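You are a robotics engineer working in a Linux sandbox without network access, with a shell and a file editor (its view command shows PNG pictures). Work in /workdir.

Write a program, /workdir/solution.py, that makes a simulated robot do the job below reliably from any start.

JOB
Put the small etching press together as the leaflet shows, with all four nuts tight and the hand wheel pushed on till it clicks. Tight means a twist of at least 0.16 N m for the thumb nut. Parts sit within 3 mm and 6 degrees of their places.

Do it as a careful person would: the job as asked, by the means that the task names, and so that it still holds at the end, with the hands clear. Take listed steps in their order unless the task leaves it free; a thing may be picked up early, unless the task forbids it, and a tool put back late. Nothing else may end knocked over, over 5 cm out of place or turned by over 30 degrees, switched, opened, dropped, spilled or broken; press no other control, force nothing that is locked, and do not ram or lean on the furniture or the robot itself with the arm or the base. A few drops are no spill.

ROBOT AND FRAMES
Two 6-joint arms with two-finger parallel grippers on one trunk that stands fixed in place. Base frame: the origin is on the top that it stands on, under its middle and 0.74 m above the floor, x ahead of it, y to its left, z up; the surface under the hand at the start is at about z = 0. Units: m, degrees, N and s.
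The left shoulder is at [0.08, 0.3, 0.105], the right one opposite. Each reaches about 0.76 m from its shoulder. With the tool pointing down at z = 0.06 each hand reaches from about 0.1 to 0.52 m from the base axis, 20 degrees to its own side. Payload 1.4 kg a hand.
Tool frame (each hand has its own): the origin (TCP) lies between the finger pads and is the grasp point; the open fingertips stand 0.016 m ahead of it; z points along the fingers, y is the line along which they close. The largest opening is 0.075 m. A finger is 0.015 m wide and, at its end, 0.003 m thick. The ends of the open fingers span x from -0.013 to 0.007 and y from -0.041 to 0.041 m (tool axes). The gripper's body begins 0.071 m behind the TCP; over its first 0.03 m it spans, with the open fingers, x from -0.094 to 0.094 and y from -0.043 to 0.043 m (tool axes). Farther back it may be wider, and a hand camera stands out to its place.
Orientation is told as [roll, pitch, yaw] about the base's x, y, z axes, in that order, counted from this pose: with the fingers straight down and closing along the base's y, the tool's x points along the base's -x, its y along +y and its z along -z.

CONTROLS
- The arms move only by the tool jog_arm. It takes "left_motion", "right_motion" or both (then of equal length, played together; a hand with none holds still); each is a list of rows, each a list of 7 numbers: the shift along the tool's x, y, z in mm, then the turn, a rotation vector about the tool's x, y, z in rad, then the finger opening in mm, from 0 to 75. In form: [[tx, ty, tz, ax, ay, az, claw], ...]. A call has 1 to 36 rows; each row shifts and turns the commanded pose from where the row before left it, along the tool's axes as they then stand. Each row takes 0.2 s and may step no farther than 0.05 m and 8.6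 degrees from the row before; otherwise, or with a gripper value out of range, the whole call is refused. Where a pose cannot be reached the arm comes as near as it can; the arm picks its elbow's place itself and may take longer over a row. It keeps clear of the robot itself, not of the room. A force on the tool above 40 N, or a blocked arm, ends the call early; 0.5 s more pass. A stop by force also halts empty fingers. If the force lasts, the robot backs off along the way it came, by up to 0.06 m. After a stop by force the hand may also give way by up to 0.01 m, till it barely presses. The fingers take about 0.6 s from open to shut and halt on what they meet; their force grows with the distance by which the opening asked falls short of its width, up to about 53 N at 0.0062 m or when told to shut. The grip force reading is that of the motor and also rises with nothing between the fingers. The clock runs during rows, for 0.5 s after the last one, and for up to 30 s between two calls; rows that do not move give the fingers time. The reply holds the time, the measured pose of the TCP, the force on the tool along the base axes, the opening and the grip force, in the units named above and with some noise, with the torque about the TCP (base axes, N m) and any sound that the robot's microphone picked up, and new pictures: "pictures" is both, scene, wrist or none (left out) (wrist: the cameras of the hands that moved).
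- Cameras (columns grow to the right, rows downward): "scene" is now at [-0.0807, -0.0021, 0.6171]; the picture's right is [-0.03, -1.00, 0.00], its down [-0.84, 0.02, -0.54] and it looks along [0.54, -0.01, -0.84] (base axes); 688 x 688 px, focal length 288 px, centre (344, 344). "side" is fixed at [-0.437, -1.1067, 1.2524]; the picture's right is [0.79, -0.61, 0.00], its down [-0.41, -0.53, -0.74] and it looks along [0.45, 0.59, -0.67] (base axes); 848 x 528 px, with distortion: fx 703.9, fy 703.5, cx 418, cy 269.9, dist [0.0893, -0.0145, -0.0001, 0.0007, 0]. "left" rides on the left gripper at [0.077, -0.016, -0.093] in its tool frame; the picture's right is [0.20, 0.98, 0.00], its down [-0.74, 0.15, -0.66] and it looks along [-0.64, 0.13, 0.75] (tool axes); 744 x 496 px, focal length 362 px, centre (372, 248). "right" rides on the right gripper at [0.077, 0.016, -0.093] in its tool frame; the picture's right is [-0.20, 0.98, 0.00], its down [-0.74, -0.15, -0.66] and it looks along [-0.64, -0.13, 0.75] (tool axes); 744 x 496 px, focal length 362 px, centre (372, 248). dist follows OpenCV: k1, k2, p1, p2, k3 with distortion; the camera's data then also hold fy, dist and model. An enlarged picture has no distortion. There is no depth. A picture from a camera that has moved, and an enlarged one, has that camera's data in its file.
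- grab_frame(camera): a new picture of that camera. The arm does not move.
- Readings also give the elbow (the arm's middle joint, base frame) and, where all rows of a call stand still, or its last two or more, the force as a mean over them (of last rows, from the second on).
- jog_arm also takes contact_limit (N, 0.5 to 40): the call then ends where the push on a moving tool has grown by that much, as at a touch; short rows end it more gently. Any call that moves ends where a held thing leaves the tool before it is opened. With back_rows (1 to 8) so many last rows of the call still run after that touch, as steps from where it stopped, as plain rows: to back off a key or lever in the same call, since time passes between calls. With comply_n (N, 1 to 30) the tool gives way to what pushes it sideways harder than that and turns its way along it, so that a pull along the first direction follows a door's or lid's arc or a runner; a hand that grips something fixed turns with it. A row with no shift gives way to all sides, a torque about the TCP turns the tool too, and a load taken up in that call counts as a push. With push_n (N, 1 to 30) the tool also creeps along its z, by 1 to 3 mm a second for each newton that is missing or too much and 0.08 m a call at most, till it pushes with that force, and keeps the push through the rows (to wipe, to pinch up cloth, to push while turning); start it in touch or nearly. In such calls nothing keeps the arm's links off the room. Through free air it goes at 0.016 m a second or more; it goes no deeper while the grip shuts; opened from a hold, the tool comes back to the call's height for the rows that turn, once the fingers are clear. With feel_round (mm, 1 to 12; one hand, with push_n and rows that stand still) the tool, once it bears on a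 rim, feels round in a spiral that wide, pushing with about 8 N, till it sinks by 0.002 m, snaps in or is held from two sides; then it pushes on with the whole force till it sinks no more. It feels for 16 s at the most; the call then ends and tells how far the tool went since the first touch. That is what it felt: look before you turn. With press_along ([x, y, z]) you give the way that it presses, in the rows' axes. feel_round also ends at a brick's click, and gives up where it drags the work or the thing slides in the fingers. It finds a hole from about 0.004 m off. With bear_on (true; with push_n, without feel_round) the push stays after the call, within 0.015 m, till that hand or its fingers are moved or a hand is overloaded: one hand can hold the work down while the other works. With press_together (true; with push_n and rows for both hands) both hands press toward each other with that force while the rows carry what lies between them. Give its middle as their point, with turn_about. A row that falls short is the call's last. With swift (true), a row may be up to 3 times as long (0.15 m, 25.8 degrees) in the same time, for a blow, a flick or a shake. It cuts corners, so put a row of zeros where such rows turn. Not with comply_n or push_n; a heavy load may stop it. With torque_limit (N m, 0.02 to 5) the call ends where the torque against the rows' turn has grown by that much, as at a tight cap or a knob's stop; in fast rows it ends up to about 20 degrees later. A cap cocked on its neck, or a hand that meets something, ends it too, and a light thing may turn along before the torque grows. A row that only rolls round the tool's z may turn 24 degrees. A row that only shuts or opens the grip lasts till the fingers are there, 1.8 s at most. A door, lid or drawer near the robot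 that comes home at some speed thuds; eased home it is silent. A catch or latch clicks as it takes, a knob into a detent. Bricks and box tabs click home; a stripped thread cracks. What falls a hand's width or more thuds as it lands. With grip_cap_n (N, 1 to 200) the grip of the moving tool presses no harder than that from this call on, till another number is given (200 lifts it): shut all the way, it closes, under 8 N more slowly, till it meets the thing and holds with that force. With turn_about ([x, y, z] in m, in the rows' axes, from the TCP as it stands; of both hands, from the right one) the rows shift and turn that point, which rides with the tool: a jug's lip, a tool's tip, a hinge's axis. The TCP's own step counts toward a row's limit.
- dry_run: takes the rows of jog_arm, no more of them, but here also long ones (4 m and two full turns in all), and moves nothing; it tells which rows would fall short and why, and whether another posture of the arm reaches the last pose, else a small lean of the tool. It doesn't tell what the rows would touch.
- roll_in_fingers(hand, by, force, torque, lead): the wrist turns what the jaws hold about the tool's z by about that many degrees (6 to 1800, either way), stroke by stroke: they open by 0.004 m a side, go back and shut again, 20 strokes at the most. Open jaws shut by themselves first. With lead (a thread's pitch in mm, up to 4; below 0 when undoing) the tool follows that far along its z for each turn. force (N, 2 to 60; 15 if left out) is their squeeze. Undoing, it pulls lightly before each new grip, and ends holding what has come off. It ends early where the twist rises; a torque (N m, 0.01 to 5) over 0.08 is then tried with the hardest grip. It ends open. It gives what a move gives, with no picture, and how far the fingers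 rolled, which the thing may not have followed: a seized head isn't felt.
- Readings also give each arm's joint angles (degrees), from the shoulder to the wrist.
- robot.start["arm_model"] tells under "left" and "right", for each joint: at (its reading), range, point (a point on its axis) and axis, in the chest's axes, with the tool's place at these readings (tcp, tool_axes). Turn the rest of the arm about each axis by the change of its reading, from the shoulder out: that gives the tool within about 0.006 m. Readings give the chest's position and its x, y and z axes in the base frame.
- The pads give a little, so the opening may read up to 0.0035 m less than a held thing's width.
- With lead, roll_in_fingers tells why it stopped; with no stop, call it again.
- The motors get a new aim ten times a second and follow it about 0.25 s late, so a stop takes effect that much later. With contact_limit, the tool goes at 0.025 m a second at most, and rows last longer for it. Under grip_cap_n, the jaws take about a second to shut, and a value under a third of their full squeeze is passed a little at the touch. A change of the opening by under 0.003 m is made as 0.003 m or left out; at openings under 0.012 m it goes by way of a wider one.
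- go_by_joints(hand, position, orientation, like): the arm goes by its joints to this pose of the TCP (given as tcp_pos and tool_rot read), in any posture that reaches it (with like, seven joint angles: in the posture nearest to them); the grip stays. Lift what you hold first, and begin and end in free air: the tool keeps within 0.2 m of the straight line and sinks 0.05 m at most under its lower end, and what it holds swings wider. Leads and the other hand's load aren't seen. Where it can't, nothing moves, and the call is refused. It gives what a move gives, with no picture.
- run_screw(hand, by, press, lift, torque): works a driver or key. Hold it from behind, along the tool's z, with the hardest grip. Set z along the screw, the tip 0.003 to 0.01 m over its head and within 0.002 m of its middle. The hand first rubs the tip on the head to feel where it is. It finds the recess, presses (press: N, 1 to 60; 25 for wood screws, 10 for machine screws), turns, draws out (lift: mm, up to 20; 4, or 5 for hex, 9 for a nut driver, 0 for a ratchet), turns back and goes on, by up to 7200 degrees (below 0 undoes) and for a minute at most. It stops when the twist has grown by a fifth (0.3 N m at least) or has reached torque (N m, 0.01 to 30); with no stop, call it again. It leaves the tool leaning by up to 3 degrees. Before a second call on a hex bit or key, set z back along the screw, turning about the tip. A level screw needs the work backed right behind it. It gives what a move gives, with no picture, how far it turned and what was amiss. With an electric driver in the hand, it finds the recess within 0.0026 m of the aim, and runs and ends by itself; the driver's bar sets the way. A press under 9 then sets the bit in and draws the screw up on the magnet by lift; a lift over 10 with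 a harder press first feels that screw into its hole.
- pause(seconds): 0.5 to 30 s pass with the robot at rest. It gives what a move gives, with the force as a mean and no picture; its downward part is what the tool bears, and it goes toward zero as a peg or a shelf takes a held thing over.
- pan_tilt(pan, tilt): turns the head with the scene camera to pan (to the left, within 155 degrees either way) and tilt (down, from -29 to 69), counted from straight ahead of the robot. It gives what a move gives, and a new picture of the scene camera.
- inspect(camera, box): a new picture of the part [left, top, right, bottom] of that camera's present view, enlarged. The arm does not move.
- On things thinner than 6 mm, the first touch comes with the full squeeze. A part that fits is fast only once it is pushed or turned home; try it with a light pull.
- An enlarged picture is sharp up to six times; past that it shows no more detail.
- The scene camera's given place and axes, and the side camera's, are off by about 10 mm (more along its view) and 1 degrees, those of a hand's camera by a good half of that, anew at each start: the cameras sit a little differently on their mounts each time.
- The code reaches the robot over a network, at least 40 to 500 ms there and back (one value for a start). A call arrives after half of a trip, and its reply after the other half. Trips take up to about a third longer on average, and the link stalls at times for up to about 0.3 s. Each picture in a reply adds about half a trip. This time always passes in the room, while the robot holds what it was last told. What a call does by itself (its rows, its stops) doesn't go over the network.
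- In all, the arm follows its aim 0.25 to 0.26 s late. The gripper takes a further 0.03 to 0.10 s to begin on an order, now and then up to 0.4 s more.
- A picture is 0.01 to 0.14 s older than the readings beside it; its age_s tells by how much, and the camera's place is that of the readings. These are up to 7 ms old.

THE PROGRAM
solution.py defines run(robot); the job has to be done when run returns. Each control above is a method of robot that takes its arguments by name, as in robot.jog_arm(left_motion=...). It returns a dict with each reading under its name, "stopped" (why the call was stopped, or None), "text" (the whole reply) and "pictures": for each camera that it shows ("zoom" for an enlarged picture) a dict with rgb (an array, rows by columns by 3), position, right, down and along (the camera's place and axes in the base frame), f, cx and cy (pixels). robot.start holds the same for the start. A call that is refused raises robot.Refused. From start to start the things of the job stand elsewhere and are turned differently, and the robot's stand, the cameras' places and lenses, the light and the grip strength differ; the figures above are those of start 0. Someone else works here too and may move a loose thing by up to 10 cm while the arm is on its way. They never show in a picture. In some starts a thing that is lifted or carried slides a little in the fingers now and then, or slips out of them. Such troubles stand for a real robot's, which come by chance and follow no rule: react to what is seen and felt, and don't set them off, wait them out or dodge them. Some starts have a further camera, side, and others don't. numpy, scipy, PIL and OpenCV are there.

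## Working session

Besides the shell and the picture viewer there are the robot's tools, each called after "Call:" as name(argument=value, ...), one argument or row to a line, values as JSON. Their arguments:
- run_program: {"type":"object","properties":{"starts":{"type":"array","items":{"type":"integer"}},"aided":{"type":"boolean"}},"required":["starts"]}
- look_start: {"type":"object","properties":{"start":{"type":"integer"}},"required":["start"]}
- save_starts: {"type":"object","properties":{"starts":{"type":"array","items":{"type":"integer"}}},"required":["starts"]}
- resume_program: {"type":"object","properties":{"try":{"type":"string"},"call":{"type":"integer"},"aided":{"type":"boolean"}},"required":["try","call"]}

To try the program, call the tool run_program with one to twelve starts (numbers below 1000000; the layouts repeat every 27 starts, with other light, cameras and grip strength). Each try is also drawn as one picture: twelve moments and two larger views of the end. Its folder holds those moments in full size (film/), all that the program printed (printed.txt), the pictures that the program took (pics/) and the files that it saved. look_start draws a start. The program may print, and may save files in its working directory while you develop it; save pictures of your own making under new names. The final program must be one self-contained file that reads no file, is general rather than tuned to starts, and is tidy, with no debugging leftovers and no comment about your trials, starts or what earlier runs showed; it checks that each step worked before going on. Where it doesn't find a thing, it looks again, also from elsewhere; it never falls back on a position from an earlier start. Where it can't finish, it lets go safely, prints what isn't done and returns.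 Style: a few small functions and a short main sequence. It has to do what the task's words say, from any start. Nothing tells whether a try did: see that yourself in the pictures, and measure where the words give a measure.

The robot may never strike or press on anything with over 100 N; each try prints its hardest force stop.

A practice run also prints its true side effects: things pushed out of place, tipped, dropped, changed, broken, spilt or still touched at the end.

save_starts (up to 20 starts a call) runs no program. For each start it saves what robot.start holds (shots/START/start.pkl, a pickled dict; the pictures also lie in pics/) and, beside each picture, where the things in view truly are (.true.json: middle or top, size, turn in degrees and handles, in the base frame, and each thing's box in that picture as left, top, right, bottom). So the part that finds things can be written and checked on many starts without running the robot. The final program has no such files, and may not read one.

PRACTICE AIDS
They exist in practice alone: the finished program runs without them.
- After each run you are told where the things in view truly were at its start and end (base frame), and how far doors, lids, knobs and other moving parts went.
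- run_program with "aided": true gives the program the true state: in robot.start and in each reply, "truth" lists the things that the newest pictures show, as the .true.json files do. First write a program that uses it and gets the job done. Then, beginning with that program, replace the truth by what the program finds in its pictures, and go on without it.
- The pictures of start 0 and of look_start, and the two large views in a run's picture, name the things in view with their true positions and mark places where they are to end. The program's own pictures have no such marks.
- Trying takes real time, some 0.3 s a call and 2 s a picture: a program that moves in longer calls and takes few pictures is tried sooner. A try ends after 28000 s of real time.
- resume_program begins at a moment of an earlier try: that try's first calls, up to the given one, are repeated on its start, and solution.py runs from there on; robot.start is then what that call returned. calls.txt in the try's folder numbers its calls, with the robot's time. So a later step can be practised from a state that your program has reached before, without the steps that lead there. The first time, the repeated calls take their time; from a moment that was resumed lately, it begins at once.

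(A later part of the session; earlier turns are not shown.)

```bash
cd /workdir/dev; cat p_1geo.py p_2vis.py
```

```text
"""Assemble the small etching press.

Every part has a solid model that is matched to the edges in the pictures. The hand cameras measure
the held part against the frame, and the arms are steered joint by joint through their friction.
"""
import contextlib
import copy
import functools
from typing import NamedTuple

import cv2
import numpy as np
from numpy.linalg import inv, norm
from scipy.optimize import least_squares
from scipy.spatial import ConvexHull
from scipy.spatial.transform import Rotation

MM = 1e-3
DEG = np.pi / 180


class Trouble(Exception):
    """A step did not work out."""


# ---------------------------------------------------------------- poses (4 x 4, metres)

def rot(vector):
    return Rotation.from_rotvec(vector).as_matrix()


def pose(turn=np.eye(3), place=(0, 0, 0)):
    out = np.eye(4)
    out[:3, :3], out[:3, 3] = turn, place
    return out


def shift(x=0, y=0, z=0):
    return pose(place=(x, y, z))


def spin(axis, degrees):
    return pose(Rotation.from_euler(axis, degrees, degrees=True).as_matrix())


def twist(step):
    return pose(rot(step[3:]), step[:3])


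def untwist(a):
    return np.r_[a[:3, 3], Rotation.from_matrix(a[:3, :3]).as_rotvec()]


def apply(a, points):
    return np.asarray(points) @ a[:3, :3].T + a[:3, 3]


def between(a, b, share):
    return a @ twist(share * untwist(inv(a) @ b))


def gap(a, b):
    """The shift and the turn that lead from a to b, along the outer axes."""
    return np.r_[b[:3, 3] - a[:3, 3], Rotation.from_matrix(b[:3, :3] @ a[:3, :3].T).as_rotvec()]


def yaw_of(a):
    return np.arctan2(a[1, 0], a[0, 0]) / DEG


def wrap(degrees):
    return (degrees + 180) % 360 - 180


def flat(x, y, z, yaw=0):
    return shift(x, y, z) @ spin('z', yaw)


def upright(a, z=0):
    return flat(*a[:2, 3], z, yaw_of(a))


def pinch(x, y, z, heading, lean=0):
    """A tool pose with the fingertips at this point; lean tips the fingers away from the camera."""
    return flat(x, y, z, heading) @ spin('y', 180 - lean) @ shift(z=-15.5 * MM)


# ---------------------------------------------------------------- solid models (given in mm)

def box(xs, ys, zs):
    return [(x, y, z) for x in xs for y in ys for z in zs]


def drum(rings, at=(0, 0, 0), axis=2, sides=32):
    t = np.arange(sides) * 2 * np.pi / sides
    points = [np.c_[r * np.cos(t), r * np.sin(t), np.full(sides, h)] for r, h in rings]
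    return np.roll(np.vstack(points), axis - 2, 1) + at


def hull_edges(corners, step):
    """Points along the edges of a convex piece: place, direction and both faces' normals."""
    hull, rows = ConvexHull(corners), []
    for i, (face, others) in enumerate(zip(hull.simplices, hull.neighbors)):
        for j, other in enumerate(others):
            n1, n2 = hull.equations[[i, other], :3]
            if other > i and n1 @ n2 < 0.9999:
                a, b = corners[np.delete(face, j)]
                count = max(1, round(norm(b - a) / step))
                rows += [np.r_[a + (b - a) * (k + .5) / count, (b - a) / norm(b - a), n1, n2] for k in range(count)]
    return np.array(rows)


def ring_edges(radius, x, y, z):
    t = np.arange(20) * np.pi / 10
    out, up = np.c_[np.cos(t), np.sin(t), 0 * t], np.tile([0., 0, 1], (len(t), 1))
    return np.c_[(out * radius + (x, y, z)) * MM, np.cross(up, out), up, up]


class Shape:
    """Convex pieces with their edges; plain pieces only hide things, rings are circles on top faces."""

    def __init__(self, pieces, plain=(), rings=(), step=2.0):
        corners = [np.array(piece, float) * MM for piece in (*pieces, *plain)]
        self.corners = np.vstack(corners)
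        self.planes = [np.unique(ConvexHull(c).equations.round(7), axis=0) for c in corners]
        edges = [self.exposed(hull_edges(c, step * MM), k) for k, c in enumerate(corners[:len(pieces)])]
        self.edges = np.vstack(edges + [ring_edges(*ring) for ring in rings])

    def exposed(self, edges, own):
        for a, b in ((6, 9), (9, 6)):
            for k, planes in enumerate(self.planes):
                beside = edges[:, :3] + .2 * MM * (edges[:, a:a + 3] - .5 * edges[:, b:b + 3])
                edges = edges[((beside @ planes[:, :3].T + planes[:, 3]).max(1) > 0) | (k == own)]
        return edges

    def plus(self, other, at, exact):
        """This shape with another on it, whose edges count only where its place is exact."""
        both = copy.copy(self)
        both.planes = self.planes + [planes @ inv(at) for planes in other.planes]
        if exact:
            ways = (other.edges[:, 3:].reshape(-1, 3) @ at[:3, :3].T).reshape(-1, 9)
            both.edges = np.vstack([self.edges, np.c_[apply(at, other.edges[:, :3]), ways]])
        return both

    def hides(self, eye, points):
        rays = points - eye
        end, hidden = 1 - .4 * MM / norm(rays, axis=1), np.zeros(len(points), bool)
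        for planes in self.planes:
            slope = rays @ planes[:, :3].T + 1e-13
            t = -(planes[:, :3] @ eye + planes[:, 3] + .03 * MM) / slope
            hidden |= np.where(slope < 0, t, 0).max(1, initial=0) < np.minimum(np.where(slope > 0, t, 9).min(1), end)
        return hidden

    def seen_from(self, eye):
        """The visible edge points, and how much each counts: outlines more than creases."""
        e = self.edges
        rays = (eye - e[:, :3]) / norm(eye - e[:, :3], axis=1)[:, None]
        a, b, bend = (e[:, 6:9] * rays).sum(1), (e[:, 9:] * rays).sum(1), (e[:, 6:9] * e[:, 9:]).sum(1)
        facing = np.minimum(a, b) > .15
        weight = np.where((a * b < 0) | facing & (bend > .9999), 1, .4 * (facing & (bend < .8)))
        keep = weight > 0
        keep[keep] = ~self.hides(eye, e[keep, :3])
        return e[keep], weight[keep]


def frame_shape():
    pieces = [box((-99.6, 99.6), (-54.4, 54.4), (1.4, 6.7))]
    for a in (1, -1):
        pieces += [box((a * 75.2, a * 84.9), (-33.5, 33.5), (6.7, 38.2)), box((-5.6, 5.6), (a * 35.1, a * 46.9), (6.7, 19.6))]
        for b in (1, -1):
            post = ((5.6, 6.7), (43.6, 6.7), (35.7, 77.6), (8.2, 77.6), (5.6, 74.9))
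            pieces += [[(a * x, b * y, z) for y in (35.1, 46.9) for x, z in post],
                       drum([(3.2, 77.6), (3.2, 98), (1.8, 100)], (a * 26, b * 41, 0), sides=16),
                       box((a * 75.2, a * 84.9), (b * 30.8, b * 33.5), (38.2, 42.9))]
    return Shape(pieces, step=2.5)


def roller_shape(front, collar=()):
    return Shape([drum([(12.5, -33.7), (14, -32.2), (14, 32.2), (12.5, 33.7)], axis=1),
                  drum([(5, -33.7), (5, -49.8), (4, -50.8)], axis=1, sides=16),
                  drum([(5, 33.7), (5, front - 1), (4, front)], axis=1, sides=16), *collar])


@functools.cache
def finger_shape(opening):
    tip, knee = box((-6.5, 5.5), (0, 2.76), (15.5,)), box((-27.4, 7.2), (0, 6.4), (-12.8,))
    root, block = box((-55.8, 7.2), (2.05, 19.3), (-44.1,)), box((-60, 7.3), (1.9, 22), (-44.1, -66))

    def both(*pieces):
        return [[(x, side * (y + opening / 2), z) for x, y, z in piece] for piece in pieces for side in (1, -1)]
    return Shape(both(tip + knee, knee + root), both(block) + [box((-94, -15), (-62, 62), (-62, -100))], step=1.5)


SHAPES = {
    'frame': frame_shape(),
    'lower roller': roller_shape(51),
    'top roller': roller_shape(71, [drum([(7.5, 50.7), (7.5, 53.5)], axis=1, sides=16)]),
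    'bed plate': Shape([box((-100, 100), (-28, 28), (0, 6))]),
    'felt': Shape([box((-55, 55), (-26, 26), (0, 4))]),
    'bearing bar': Shape([box((-37, 37), (-8, 8), (0, 9.8)), box((-4.9, 4.9), (-5.7, 5.7), (-9, 0))],
                         rings=[(3.7, x, 0, 9.8) for x in (26, -26)]),
    'thumb nut': Shape([drum([(11.3, 4.1), (11.3, 14)])], [drum([(7, 0), (7, 4.1)])], [(3.2, 0, 0, 14)]),
    'hand wheel': Shape([drum([(26, 17), (28, 19), (28, 26.2), (26, 28.2)]), drum([(10, 0), (10, 17)])],
                        rings=[(7.8, 0, 0, 29), (22, 0, 0, 28.2)]),
}


# ---------------------------------------------------------------- matching models to pictures

class View:
    """A picture, where its camera is taken to be, and the shapes that stand in the way."""

    def __init__(self, picture, place=None, blockers=()):
        self.rgb, self.f = picture['rgb'], picture['f']
        self.centre = np.array([picture['cx'], picture['cy']]) - .5
        self.size = np.array(self.rgb.shape[1::-1])
        self.pose = camera_pose(picture) if place is None else place
        self.blockers = list(blockers)
        self.smooth = cv2.GaussianBlur(self.rgb.astype(np.float32), (0, 0), .8)

    def move(self, place):
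        self.blockers = [(shape, place @ inv(self.pose) @ at) for shape, at in self.blockers]
        self.pose = place

    def pixels(self, points):
        local = (points - self.pose[:3, 3]) @ self.pose[:3, :3]
        return local[..., :2] / np.maximum(local[..., 2:], MM) * self.f + self.centre

    def outline(self, shape, at):
        """The visible edge points of a shape, their pixels, their normals in the picture, their weights."""
        eye = self.pose[:3, 3]
        edges, weight = shape.seen_from(apply(inv(at), eye))
        points = apply(at, edges[:, :3])
        pixels = self.pixels(points)
        keep = ((pixels > 4) & (pixels < self.size - 5)).all(1)
        for other, place in self.blockers:
            keep[keep] = ~other.hides(apply(inv(place), eye), apply(inv(place), points[keep]))
        along = self.pixels(points + .1 * MM * edges[:, 3:6] @ at[:3, :3].T) - pixels
        normals = along[:, ::-1] * (1, -1) / (norm(along, axis=1)[:, None] + 1e-12)
        return edges[keep, :3], pixels[keep], normals[keep], weight[keep]

    def nearest(self):
        """For each of twelve directions and each pixel, the nearest edge of that direction."""
        gx, gy = (cv2.Sobel(np.sqrt(self.smooth), -1, k, 1 - k) * 12.5 for k in (1, 0))
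        edge = cv2.Canny(gx.astype(np.int16), gy.astype(np.int16), 12, 24, L2gradient=True) > 0
        angle, maps = .5 * np.arctan2(2 * (gx * gy).sum(2), (gx * gx - gy * gy).sum(2)), []
        for way in np.arange(12) * np.pi / 12:
            on = edge & (np.abs(np.sin(angle - np.float32(way))) < .3)
            on[0, 0] = True
            label = cv2.distanceTransformWithLabels(np.uint8(~on), cv2.DIST_L2, 5, labelType=cv2.DIST_LABEL_PIXEL)[1]
            maps.append(np.argwhere(on)[:, ::-1].astype(np.int16)[label - 1])
        return np.array(maps)

    def probe(self, pixels, normals, reach):
        """How far along each normal the best edge lies, and how strong it is."""
        steps = np.arange(-reach - 1, reach + 1.1, .5)
        line = pixels[:, None] + steps[:, None] * normals[:, None]
        profile = sum(cv2.remap(self.smooth, np.float32(line + side * normals[:, None, ::-1] * (1, -1)), None,
                                cv2.INTER_LINEAR, borderMode=cv2.BORDER_REPLICATE) for side in (-1.5, 0, 1.5)) / 3
        slope = norm((profile[:, 2:] - profile[:, :-2]) / np.sqrt(4 * profile.mean(1, keepdims=True) + 20), axis=2)
        a, b, c, steps = slope[:, :-2], slope[:, 1:-1], slope[:, 2:], steps[2:-2]
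        merit = np.sqrt(b) * ((b >= a) & (b > c)) * np.exp(-(steps / reach) ** 2)
        best = np.arange(len(pixels)), merit.argmax(1)
        a, b, c = a[best], b[best], c[best]
        return steps[best[1]] + .25 * (a - c) / np.minimum(a - 2 * b + c, -1e-6), b * (merit[best] > 0)

    def slopes(self, at, points, normals, freedom):
        start = self.pixels(apply(at, points))
        moved = [self.pixels(apply(at @ twist(way * 1e-3), points)) for way in freedom]
        return ((np.array(moved) - start) * normals).sum(2).T * 1e3


def camera_pose(picture):
    axes = np.c_[picture['right'], picture['down'], picture['along']]
    return pose(Rotation.from_matrix(axes).as_matrix(), picture['position'])


def freedom(at, about, shifts, turns):
    """Twists of a thing at a pose that shift it (mm) along and turn it (degrees) about another pose's axes."""
    change, sizes = inv(at) @ about, np.r_[np.ones(3) * shifts * MM, np.ones(3) * turns * DEG]
    return np.array([untwist(change @ twist(way * 1e-3) @ inv(change)) * 1e3 for way in np.diag(sizes) if way.any()])


def search(view, shape, at, ways, tries):
    """Slide many guesses onto the nearest edges; gives the best as amounts of the ways."""
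    points, _, normals, weight = view.outline(shape, at)
    points, normals, weight = (a[::len(points) // 200 + 1] for a in (points, normals, weight))
    slopes, weight = view.slopes(at, points, normals, ways), weight * 12 / weight.sum()
    squares = (slopes[:, :, None] * slopes[:, None]).reshape(len(points), -1)
    direction = np.round(np.arctan2(normals[:, 1], normals[:, 0]) * 12 / np.pi).astype(int) % 12
    guesses = np.random.default_rng(0).normal(size=(tries, len(ways))) * np.linspace(0, 1.8, tries)[:, None]
    for scale in (12, 9, 7, 5, 4, 4, 3, 3, 2, 2, 1.5):
        steps = guesses @ ways
        pixels = view.pixels(apply(at, points @ rot(steps[:, 3:]).transpose(0, 2, 1) + steps[:, None, :3]))
        cell = np.clip(pixels.round(), 0, view.size - 1).astype(int)
        miss = view.nearest[direction, cell[..., 1], cell[..., 0]] - pixels
        close = 1 / (1 + (miss ** 2).sum(2) / scale ** 2)
        order = np.argsort(.02 * (guesses ** 2).sum(1) - close @ weight)
        trust = close ** 2 * weight * 4 / scale ** 2
        stiffness = (trust @ squares).reshape(len(guesses), len(ways), -1) + .3 * np.eye(len(ways))
        pull = (trust * (miss * normals).sum(2)) @ slopes - .1 * guesses
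        guesses = (guesses + np.linalg.solve(stiffness, pull[..., None])[..., 0])[order[:max(20, len(order) * 3 // 4)]]
    return guesses[0]


def match(view, shape, at, ways, tries=400):
    """The pose near a guess at which a shape fits the picture, and the share of its edges that are there."""
    if len(view.outline(shape, at)[0]) < 15:
        return at, 0.
    amounts = search(view, shape, at, ways, tries)
    at = at @ twist(amounts @ ways)
    for reach in (5, 4, 3, 2, 2):
        points, pixels, normals, weight = view.outline(shape, at)
        if len(points) < 15:
            return at, 0.
        offset, strength = view.probe(pixels, normals, reach)
        slopes, more = view.slopes(at, points, normals, ways), np.zeros(len(ways))
        for _ in range(4):
            rest = offset - slopes @ more
            trust = np.clip((strength - .15) / .6, 0, 1) / (1 + (rest / (.35 * reach)) ** 2) ** 2 / (.6 * reach) ** 2
            more = np.linalg.solve(slopes.T @ (slopes * trust[:, None]) + np.eye(len(ways)), slopes.T @ (trust * offset) - amounts)
        amounts, at = amounts + more, at @ twist(more @ ways)
    return at, np.average((np.abs(rest) < 1.2) & (strength > .25), weights=weight)
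```

```bash
cd /workdir/dev; cat p_3arm.py
```

```text
# ---------------------------------------------------------------- arms

HIGH = .14  # the tool clears the frame at this height
JOINTS = [0, 1, 3, 4, 5, 6]
FRICTION = np.array([.69, 1.32, 1.13, 1.18, 1.33, .9]) * DEG  # how far the command leads a moving joint
PLAY = np.array([.21, .06, .05, .06, .19, .09]) * DEG  # how far its reading leads it
RUN_UP = np.array([.9, .8, 1, -1, 1.7, 1.2]) * DEG  # a shorter move sticks and jumps
STIFFNESS = np.array([75, 80, 80, 10, 10, 6])  # N m per radian


def ease(count):
    return .5 - .5 * np.cos(np.linspace(0, np.pi, count + 1)[1:])


class Arm:
    """One arm. Joint angles count as the motors do; poses are the true ones, as far as they are known."""

    def __init__(self, robot, side):
        self.robot, self.side = robot, side
        model, chest = robot.start['arm_model'][side], np.array(robot.start['chest position'])
        self.home = np.radians(model['at'])[JOINTS]
        self.low, self.high = (np.radians(model['range'])[JOINTS] + (2.5 * DEG, -2.5 * DEG)).T
        self.points, self.axes = np.array(model['point'])[JOINTS] + chest, np.array(model['axis'])[JOINTS]
        self.tool = pose(Rotation.from_matrix(np.transpose(model['tool_axes'])).as_matrix(), model['tcp'] + chest)
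        self.errors, self.sightings, self.frame, self.held = np.zeros(9), [], None, np.eye(4)
        self.command, self.bias, self.claw, self.adrift = self.home, np.zeros(6), 75, False
        self.read(robot.start)
        self.command = self.aim = self.q
        self.mount = inv(self.chain(self.q)[0]) @ camera_pose(robot.start['pictures'][side])

    def chain(self, q):
        """The tool's pose by the motors, and its Jacobian."""
        at, axes, points = np.eye(4), [], []
        for turn, axis, point in zip(rot(self.axes * (q - self.home)[:, None]), self.axes, self.points):
            axes.append(at[:3, :3] @ axis)
            points.append(apply(at, point))
            at = at @ pose(turn, point - turn @ point)
        at = at @ self.tool
        return at, np.vstack([np.cross(axes, at[:3, 3] - points).T, np.transpose(axes)])

    def solve(self, goal, q, low=-np.inf, high=np.inf):
        """Joint angles for a pose; at a joint's end the tool leans rather than miss the place."""
        weight = np.array([1, 1, 1, .03, .03, .03])
        for _ in range(40):
            at, jacobian = self.chain(q)
            miss, jacobian, free = weight * gap(at, goal), jacobian * weight[:, None], np.ones(6, bool)
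            for _ in range(2):
                used = jacobian * free
                step = np.linalg.solve(used.T @ used + 1e-7 * np.eye(6), used.T @ miss)
                free &= ~((q >= high) & (step > 0) | (q <= low) & (step < 0))
            q = np.clip(q + step * .3 / max(.3, np.abs(step).max()), low, high)
            if np.abs(step).max() < 1e-5:
                break
        return q

    def place(self, q, errors=None):
        errors = self.errors if errors is None else errors
        return shift(*errors[6:]) @ self.chain(q + errors[:6])[0]

    def joints(self, goal, near=None):
        offset = self.errors[:6]
        near = self.posture(goal) if near is None else near
        return self.solve(shift(*-self.errors[6:]) @ goal, near + offset, self.low + offset, self.high + offset) - offset

    def reaches(self, goal):
        return norm(gap(self.place(self.joints(goal)), goal) / (.002, .002, .002, .04, .04, .04)) < 1

    def strain(self, goal):
        """How awkward a pose is: a rolled wrist counts a little, joints at their ends count a lot."""
        q = self.joints(goal)
        ends = np.maximum(6 * DEG - np.minimum(q - self.low, self.high - q), 0).sum()
        return .1 * q[5] ** 2 + 5 * ends + 30 * norm(gap(self.place(q), goal) * (10, 10, 10, 1, 1, 1))

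    def posture(self, goal):
        """Rough joint angles for a pose, with the elbow up."""
        out = goal[:3, 3] - .1 * goal[:3, 2] - self.points[0]
        bearing, heading = np.arctan2(out[1], out[0]), np.arctan2(-goal[0, 1], goal[1, 1])
        roll = wrap((heading - bearing) / DEG) * DEG
        return np.array([bearing * np.sign(self.axes[0, 2]), .2, 1.6, 1.2, np.pi / 2, -roll * np.sign(self.axes[0, 2])])

    @property
    def pose(self):
        return self.place(self.q)

    def read(self, reply):
        turn = Rotation.from_euler('xyz', reply[self.side + '_tool_rot'], degrees=True).as_matrix()
        at = pose(turn, reply[self.side + '_tcp_pos']) @ spin('y', 180)
        q = self.solve(at, np.radians(reply[self.side + '_joint angles'])[JOINTS])
        self.q = q - PLAY * np.clip((self.command - q - self.bias) / (FRICTION - PLAY), -1, 1)
        self.width, self.reply = reply[self.side + '_width'] / MM, reply

    def learn(self, frame):
        """Fit the joints' offsets so that the frame, seen from many postures, stands upright and in one place."""
        in_tool = inv(self.pose) @ frame
        self.sightings = [s for s in self.sightings if np.abs(s[0] - self.q).max() > 4 * DEG][-11:] + [(self.q, in_tool)]

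        def misses(errors):
            seen = np.array([gap(upright(frame), self.place(q, errors) @ at) for q, at in self.sightings])
            seen -= seen.mean(0) * (1, 1, 0, 0, 0, 1)
            return np.r_[np.ravel(seen / (MM, MM, MM, .005, .005, .012)), errors / (.01, .01, .01, .04, .04, .05, .008, .008, .004)]
        self.errors = least_squares(misses, self.errors, loss='soft_l1', x_scale=.01, max_nfev=8).x
        return self.pose @ in_tool

    def rows(self, commands):
        """Rows for jog_arm that pass through these commanded joint angles, and the angles of each row."""
        steps = [self.command]
        for command in commands:
            change = gap(self.chain(steps[-1])[0], self.chain(command)[0])
            count = int(max(norm(change[:3]) / .04, norm(change[3:]) / .135)) + 1
            steps += list(np.linspace(steps[-1], command, count + 1)[1:])
        poses = [self.chain(q)[0] for q in steps]
        moves = [untwist(inv(a) @ b) / (MM, MM, MM, 1, 1, 1) for a, b in zip(poses, poses[1:])]
        return [[*move.tolist(), float(self.claw)] for move in moves], steps[1:]

    def send(self, commands, **options):
        rows, steps = self.rows(commands)
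        for k in range(0, len(rows), 36):
            reply = self.robot.jog_arm(**{self.side + '_motion': rows[k:k + 36]}, **options)
            self.command = steps[k:k + 36][-1]
            self.read(reply)
            if reply['stopped'] or 'out of reach' in reply['text']:
                self.lose_track()
                raise Trouble(f"the {self.side} arm was stopped ({reply['stopped'] or 'out of reach'})")

    def lose_track(self):
        self.command, self.bias, self.adrift = self.q, np.zeros(6), True

    def reset(self):
        """In free air: make sure of the command, which the robot changes by itself at a stop or a release."""
        if self.adrift:
            at = self.chain(self.command)[0] @ spin('y', 180)
            self.read(self.robot.go_by_joints(
                hand=self.side, position=at[:3, 3].tolist(), like=self.reply[self.side + '_joint angles'],
                orientation=Rotation.from_matrix(at[:3, :3]).as_euler('xyz', degrees=True).tolist()))
            self.adrift = False

    def follow(self, path, free=True, **options):
        """Move through these joint angles, each joint led by its friction and its load."""
        start, commands = self.q, []
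        lead, way, anchor = np.clip(self.command - start - self.bias, -.6 * FRICTION, .6 * FRICTION), np.zeros(6), start
        idle = np.abs(np.array(path) - start).max(0) < .2 * DEG
        for q in path:
            moves = (np.abs(q - anchor) > .03 * DEG) & ~idle
            way, anchor = np.where(moves, np.sign(q - anchor), way), np.where(moves, q, anchor)
            lead = np.where(moves, way * FRICTION, lead)
            commands.append(np.clip(anchor + self.bias + lead, self.low - 2 * DEG, self.high + 2 * DEG))
        self.send(commands, **options)
        went = free & (np.abs(np.array(path) - path[-1]).max(0) > .7 * DEG)
        self.bias = self.bias + went * np.clip(.6 * (self.command - self.q - lead - self.bias), -.7 * DEG, .7 * DEG)
        self.aim = np.where(idle, self.aim, self.command - lead - self.bias)

    def line(self, goal, step=.01, free=True):
        start, path = self.pose, [self.q]
        change = gap(start, goal)
        for share in ease(int(max(norm(change[:3]) / step, norm(change[3:]) / step / 7)) + 3):
            path.append(self.joints(between(start, goal, share), path[-1]))
        self.follow(path[1:], free)

    def miss(self, goal):
        """Where the held thing is, seen from its goal."""
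        return untwist(inv(goal) @ self.pose @ self.held)

    def run_up(self, q, run):
        """Come to these angles from one side, so that the friction is the same each time."""
        count = int(np.abs(q - run - self.q).max() / .03) + 3
        self.follow([self.q + (q - run - self.q) * share for share in ease(count)] + list(np.linspace(q - run, q, 7)[1:]))

    def approach(self, goal):
        q = self.joints(goal @ inv(self.held), self.q)
        run = np.linalg.solve(self.chain(q)[1], np.r_[goal[:3, 2] * -.006, 0, 0, 0])
        self.run_up(q, np.where(np.abs(run) > .5 * DEG, np.sign(run) * np.maximum(np.abs(run), np.abs(RUN_UP)), RUN_UP))

    def nudge(self, goal):
        """Make good the held thing's sideways miss with the wrist alone."""
        at, jacobian = self.chain(self.q + self.errors[:6])
        speeds = jacobian[:3] + np.cross(jacobian[3:].T, at[:3, :3] @ self.held[:3, 3]).T
        slopes = np.vstack([goal[:3, :2].T @ speeds, goal[:3, 2] @ jacobian[3:]])
        change = np.r_[0, 0, 0, np.linalg.solve(slopes[:, 3:], -self.miss(goal)[[0, 1, 5]])]
        moves = np.abs(change) > np.array([1, 1, 1, .08, .08, .4]) * DEG
        self.run_up(np.where(moves, self.aim + .6 * change, self.q), RUN_UP * moves)

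    def steer(self, look, within, tries=14):
        """Bring the held thing to the goal that look() finds in each new picture, that closely across its z."""
        for _ in range(tries):
            goal = look()
            miss = self.miss(goal)
            note('STEER', fmt(miss))
            if max(norm(miss[:2]), abs(miss[2]), norm(miss[3:5]) * .07) > max(2.5 * MM, within):
                self.approach(goal)
            elif norm(miss[[0, 1, 5]] * (1, 1, .025)) > within:
                self.nudge(goal)
            else:
                return goal
        return look()

    def dip(self, depth):
        """Go down by the shoulder alone, which is straight down at the height of the studs."""
        change = np.eye(6)[1] * -depth / self.chain(self.q)[1][2, 1]
        self.follow(np.linspace(self.q, self.q + change, 7)[1:], False)

    def slide(self, goal, height, step=.002, free=False):
        """Take the held thing straight to a height over its goal."""
        self.line(goal @ shift(z=height) @ inv(self.held), step, free)

    def lower(self, goal):
        """Take the held thing toward its goal until it bears on something; gives the height that is left."""
        while True:
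            height = self.miss(goal)[2]
            step = np.clip(height + .004, .004, .01)
            self.slide(goal, height - step)
            left = self.miss(goal)[2]
            note('LOWER', fmt(self.miss(goal)))
            if height - left < .3 * step or left < -.002:
                return left

    def swing(self, goal):
        change = self.joints(goal) - self.q
        count = int(np.abs(change / (.07, .07, .07, .1, .1, .12)).max()) + 4
        self.follow([self.q + change * share for share in ease(count)])

    def travel(self, goal, height):
        """Go up to a height, over, and down to the goal."""
        def raised(at):
            return shift(z=max(0, height - at[2, 3])) @ at
        if self.pose[2, 3] < height - .01:
            self.line(raised(self.pose), .02)
        self.reset()
        self.swing(raised(goal))
        if goal[2, 3] < height - MM:
            self.line(goal, .02)

    def drag(self, goals):
        """Take a load along: the command leads by more and more, until the joints keep up."""
        for goal in goals:
            q, lead = self.joints(goal, self.q), self.command - self.q
            self.send([np.clip(q + np.clip(lead, -.25, .25), self.low, self.high)])

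    def park(self, outward=85):
        bearing = outward if self.side == 'left' else -outward
        self.travel(flat(*self.points[0, :2], 0, bearing) @ pinch(.26, 0, .135, 0), HIGH)

    def relax(self):
        """Take the push out of the command."""
        self.bias = np.zeros(6)
        for _ in range(2):
            self.send(np.linspace(self.command, self.q, 3)[1:])

    def grip(self, opening, force=200):
        self.claw, self.adrift = opening, self.adrift or self.claw == 0
        with contextlib.suppress(Trouble):
            self.send([self.command], grip_cap_n=force)

    def view(self, blockers=()):
        picture = self.robot.grab_frame(camera=self.side)['pictures'][self.side]
        return View(picture, self.pose @ self.mount, [(finger_shape(round(self.width)), self.pose), *blockers])

    def find_fingers(self):
        """Measure where the camera sits on the hand."""
        view = self.view()
        view.blockers = []
        seen, score = match(view, finger_shape(round(self.width, 1)), self.pose, freedom(self.pose, view.pose, 5, .5), 800)
        if score > .8:
            self.mount = inv(seen) @ view.pose
        return score > .8
```

```bash
cd /workdir/dev; cat p_5job.py p_6part.py
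```

```text
# ---------------------------------------------------------------- the frame

class Job:
    """What is known of the table: the frame with what is mounted on it, and the loose things."""

    def __init__(self, robot):
        self.robot = robot
        self.left, self.right = self.arms = Arm(robot, 'left'), Arm(robot, 'right')
        self.frame, self.built, self.trays, self.loose, self.busy = None, SHAPES['frame'], [], {}, None

    def use(self, arm):
        """Get the other arm out of the way."""
        if self.busy not in (None, arm):
            self.busy.park()
        self.busy = arm
        return arm

    def see_frame(self, arm, view, spread=1.):
        """The frame's pose in a picture of this arm, which also teaches the arm its errors."""
        guess = self.frame if arm.frame is None else arm.frame
        ways = np.vstack([freedom(guess, guess, (8, 8, 0), (0, 0, 3)), freedom(guess, view.pose, 3, 1.5)]) * spread
        seen, score = match(view, self.built, guess, ways, int(400 * spread ** 2) + 100)
        if score < .5:
            raise Trouble('the frame is not where it was')
        arm.frame = arm.learn(seen)
        view.move(arm.pose @ arm.mount)
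        self.frame = upright(arm.frame)
        return arm.frame

    def frame_moved(self, to):
        self.frame = upright(to)
        for arm in self.arms:
            arm.frame, arm.sightings = None, []

    def room(self, points):
        """How far points are from what stands as high as they: tray rims, loose things, the pole and the arms."""
        edge = np.linspace(-1, 1, 40)
        rim = np.array([(x * .125, y * .123, 0) for t in edge for x, y in ((t, 1), (t, -1), (1, t), (-1, t))])
        posts = [(*place[:2], .003, .02) for tray in self.trays for place in apply(tray, rim)]
        posts += [(.03, 0, .05, 1)] + [(*arm.points[0, :2], .075, 1) for arm in self.arms]
        for name, places in self.loose.items():
            posts += [(*at[:2, 3], .012 if name == 'thumb nut' else .028, at[2, 3] + .032) for at in places]
        posts = np.array(posts)
        apart = norm(points[:, None, :2] - posts[:, :2], axis=2) - posts[:, 2]
        return np.where(points[:, 2:] < posts[:, 3], apart, 1).min(1)


def frame_station(job):
    """The free spot nearest to the one where both arms reach down onto the frame, wheel side to the left."""
    rim = np.array([(x, y, 0) for x in np.linspace(-.1, .1, 9) for y in (-.055, 0, .055)])
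    spots = [shift(x, y) for x in np.arange(.195, .24, .01) for y in np.arange(-.1, .1, .005)]
    return max(spots, key=lambda at: 5 * min(job.room(apply(at, rim)).min(), .015) - norm(at[:2, 3] - (.2, -.03)))


def frame_route(job, station):
    """Poses of the frame on its way: to a spot with room, round, and on to the station."""
    spots = np.array([(x, y, 0) for x in np.arange(.2, .3, .005) for y in np.arange(-.12, .15, .005)])
    spot = spots[np.argmax(5 * np.minimum(job.room(spots), .13) - norm(spots - station[:3, 3], axis=1)), :2]
    yaw, route = yaw_of(job.frame), [job.frame]
    for stop in ([flat(*spot, 0, yaw), shift(*spot)] if abs(yaw) > 20 else []) + [station]:
        start = route[-1]
        change = gap(start, stop)
        count = int(max(norm(change[:3]) / .015, norm(change[3:]) / .13)) + 1
        route += [between(start, stop, (k + 1) / count) for k in range(count)]
    return route


def best_hold(job, route):
    """The arm and the grip on an end wall that take the frame farthest along its route."""
    def progress(hold):
        arm, grip = hold
        angles = [arm.joints(at @ grip) for at in route]
        good = [arm.reaches(at @ grip) and (at @ grip)[0, 3] < .43 and abs(q[5]) < 1.85 for at, q in zip(route, angles)]
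        count = (good + [False]).index(False)
        return count, -max(norm((at @ grip)[:2, 3] - arm.points[0, :2]) for at in route[:count + 1])
    holds = [(arm, pinch(x, 0, .017, heading)) for arm in job.arms for x in (.0796, -.0796) for heading in (90, -90)]
    best = max(holds, key=progress)
    return *best, route[:progress(best)[0]]


def drag_frame(job, route):
    arm, grip, route = best_hold(job, route)
    if len(route) < 2:
        raise Trouble('no arm reaches the frame')
    job.use(arm).grip(45)
    arm.travel(shift(z=.105) @ job.frame @ grip, HIGH)
    frame = job.see_frame(arm, arm.view(), 2)
    arm.line(shift(z=.04) @ frame @ grip)
    frame = job.see_frame(arm, arm.view())
    arm.line(frame @ grip)
    arm.grip(0)
    held = inv(frame) @ arm.pose
    try:
        if not 7 < arm.width < 13:
            raise Trouble("the frame's end wall is not in the fingers")
        arm.drag([shift(z=MM) @ at @ held for at in route[1:] + route[-1:]])
    finally:
        arm.relax()
        arm.grip(40)
        job.frame_moved(arm.pose @ inv(held))
        arm.line(shift(z=.105) @ job.frame @ grip, .02)
    job.see_frame(arm, arm.view(), 2)


def place_frame(job):
    station = frame_station(job)
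    for _ in range(6):
        miss = gap(job.frame, station)
        if norm(miss[:2]) < .015 and abs(miss[5]) < 7 * DEG:
            return
        drag_frame(job, frame_route(job, station))
    raise Trouble('the frame could not be brought within reach')


# ---------------------------------------------------------------- taking and laying in

class Part(NamedTuple):
    name: str
    side: str
    seat: np.ndarray  # in the frame
    grip: np.ndarray  # in the part
    width: float  # mm, between the fingers
    clear: float  # over the seat: where it clears the frame,
    rim: float  # where it meets its guides,
    slack: float  # and where it may be let go
    turns: int = 2  # in how many turns about its z it looks the same
    force: float = 200

    @property
    def shape(self):
        return SHAPES[self.name]


LOWER_ROLLER = Part('lower roller', 'left', shift(z=.0245), pinch(0, .0095, -.004, -90, 13), 28, .1, .066, .014)
BED = Part('bed plate', 'left', shift(z=.0385), pinch(.054, 0, .0005, 0, 8), 56, .078, .004, .002)
FELT = Part('felt', 'right', shift(z=.0445), pinch(.047, 0, -.001, 0), 52, .07, .001, .003, force=12)
TOP_ROLLER = Part('top roller', 'left', shift(z=.0625), pinch(0, .002, -.004, -90, 10), 28, .064, .028, .004, 1)
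BARS = [Part('bearing bar', 'right', shift(0, y, .0775), pinch(0, 0, .002, 0, 8), 16, .044, .022, .004) for y in (.041, -.041)]
NUTS = [Part('thumb nut', 'right', shift(x, y, .0875), pinch(0, 0, .0045, 0), 22.6, .032, .0125, .0085, 24)
        for y in (.041, -.041) for x in (.026, -.026)]
WHEEL = Part('hand wheel', 'left', shift(0, .0535, .063) @ spin('x', -90) @ spin('z', -90),
             pinch(0, 0, .0225, 0, -35) @ shift(z=.008), 56, .05, .0175, .005, 24)


def holds(arm, part):
    return arm.claw == 0 and abs(arm.width - part.width) < 4


def see_lying(arm, part, at, spread):
    """A part's pose in a new picture; round parts may lean on a tray's rim."""
    view, lean = arm.view(), 3 * (part.turns > 2)
    guesses = [at]
    if lean and spread > 1:
        guesses += [at @ spin('z', turn) @ shift(z=.003) @ spin('x', 22) @ spin('z', -turn) for turn in range(0, 360, 60)]

    def fit(guess):
        ways = np.vstack([freedom(guess, guess, (6, 6, 1.5), (lean, lean, 4 * (not lean))), freedom(guess, view.pose, 2, .7)])
        seen, score = match(view, part.shape, guess, ways * spread, int(300 * spread ** 2) + 100)
        return seen, score + .03 * (guess is at)
    seen, score = max(map(fit, guesses), key=lambda found: found[1])
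    if score < .5:
        raise Trouble(f'the {part.name} is not where it was')
    return seen


def see_held(arm, view, part):
    at = arm.pose @ arm.held
    seen, score = match(view, part.shape, at, freedom(at, arm.pose, (2, .4, 2), (.7, 4, .7)), 200)
    if score < .3:
        raise Trouble(f'the {part.name} is not seen in the fingers')
    arm.held = inv(arm.pose) @ seen
    view.blockers.append((part.shape, seen))


def turned(part, at):
    return [at @ spin('z', 360 * k / part.turns) for k in range(part.turns)]


def best_grip(job, arm, part, at):
    """Of the grips that suit a part, the one with room for the hand in an easy posture."""
    half = part.width / 2 + 9
    hand = MM * np.array(box((-10, 6), (-half - 3, half + 3), (13,)) + box((-27, 7), (-half - 6, half + 6), (-13,)) +
                         box((-90, 0, 95), (-30, 30), (-75,)))
    leans = (0, -15, 15, -30, 30) if at[2, 2] < .98 and part.turns > 2 else (0,)

    def merit(choice):
        tool = at @ choice[0] @ choice[1]
        return min(job.room(apply(tool, hand)).min(), .008) * 100 - arm.strain(tool) - 2 * choice[2] ** 2
    middle = shift(z=.009)
    return max(((turn, middle @ spin('y', lean) @ inv(middle) @ part.grip, lean * DEG)
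                for turn in turned(part, np.eye(4)) for lean in leans), key=merit)[:2]


def take(job, arm, part, at):
    """Pick a part up; leaves its pose in the tool with the arm."""
    def look():
        nonlocal seen
        seen = see_lying(arm, part, seen, 1)
        return shift(z=.018) @ seen
    job.use(arm).grip(min(part.width + 18, 75))
    turn, grip = best_grip(job, arm, part, at)
    arm.travel(shift(z=.06) @ at @ turn @ grip, HIGH)
    seen = see_lying(arm, part, at, 2)
    turn, grip = best_grip(job, arm, part, pose(seen[:3, :3], at[:3, 3]))
    seen, arm.held = seen @ turn, inv(grip)
    arm.travel(shift(z=.025) @ seen @ grip, seen[2, 3] + .07)
    arm.steer(look, 1.5 * MM, 5)
    arm.line(shift(z=(seen @ grip - arm.pose)[2, 3]) @ arm.pose, .003, False)
    arm.held = shift(y=-(inv(arm.pose) @ seen)[1, 3]) @ inv(arm.pose) @ seen
    arm.grip(0, part.force)
    if not holds(arm, part):
        raise Trouble(f'the {part.name} is not in the fingers')
    arm.line(shift(z=.03) @ arm.pose)
    see_held(arm, arm.view(), part)
    note('HELD', fmt(gap(inv(grip), arm.held)))


def lay_in(job, arm, part):
    """Aim the held part at its guides and feel it down them; where it lands on their rim, try again."""
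    def look(height):
        view = arm.view()
        see_held(arm, view, part)
        return job.see_frame(arm, view) @ seat @ shift(z=height)
    frame = job.frame if arm.frame is None else arm.frame
    seat = min(turned(part, part.seat), key=lambda at: arm.strain(frame @ at @ shift(z=part.rim) @ inv(arm.held)))
    above = frame @ seat @ shift(z=part.clear) @ inv(arm.held)
    arm.travel(above, max(above[2, 3], .125))
    goal, hover = arm.steer(lambda: look(part.clear), 3.5 * MM, 3) @ shift(z=-part.clear), part.rim + .0045
    for x, y in [(0, 0)] * 2 + [(.5, 0), (-.5, 0), (0, .5), (0, -.5)] * 2:
        arm.slide(goal, hover + .006, .006, arm.miss(goal)[2] > hover)
        goal = arm.steer(lambda: look(hover) @ shift(x * MM, y * MM), .7 * MM) @ shift(z=-hover)
        if part.seat[2, 3] > .07:
            arm.dip(arm.miss(goal)[2] - part.rim + .004)
        arm.lower(goal)
        miss = arm.miss(look(0))
        note('LOW', part.name, fmt(miss))
        if miss[2] < part.slack and norm(miss[:2]) < (6 if part.rim > .01 else 1.6) * MM:
            return
    raise Trouble(f'the {part.name} does not go in')


def let_go(arm, part, height):
    arm.relax()
    arm.grip(min(part.width + 12, 75))
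    arm.line(shift(*(arm.pose @ arm.held)[:3, 2] * height) @ arm.pose, free=False)


def check_seat(job, arm, part):
    """Where the part lies in the frame, and how well it is seen there."""
    view = arm.view()
    frame = job.see_frame(arm, view)
    view.blockers.append((job.built, frame))
    seat = frame @ part.seat
    seen, score = match(view, part.shape, seat, freedom(seat, seat, (2, 2, 3), (1, 1, 2)))
    return inv(frame) @ seen, score


def calibrate(job, arm):
    """Look at the frame from a few postures."""
    job.use(arm).grip(75)
    sign = 1 if arm.side == 'left' else -1
    for heading, lean in ((-80 * sign, 15), (0, 8)):
        arm.travel(job.frame @ flat(0, 0, 0, heading) @ pinch(.025, 0, .13, 0, lean), HIGH)
        job.see_frame(arm, arm.view(), 2)
        note('CAL', np.degrees(arm.errors[:6]).round(1), arm.errors[6:] * 1e3)
```

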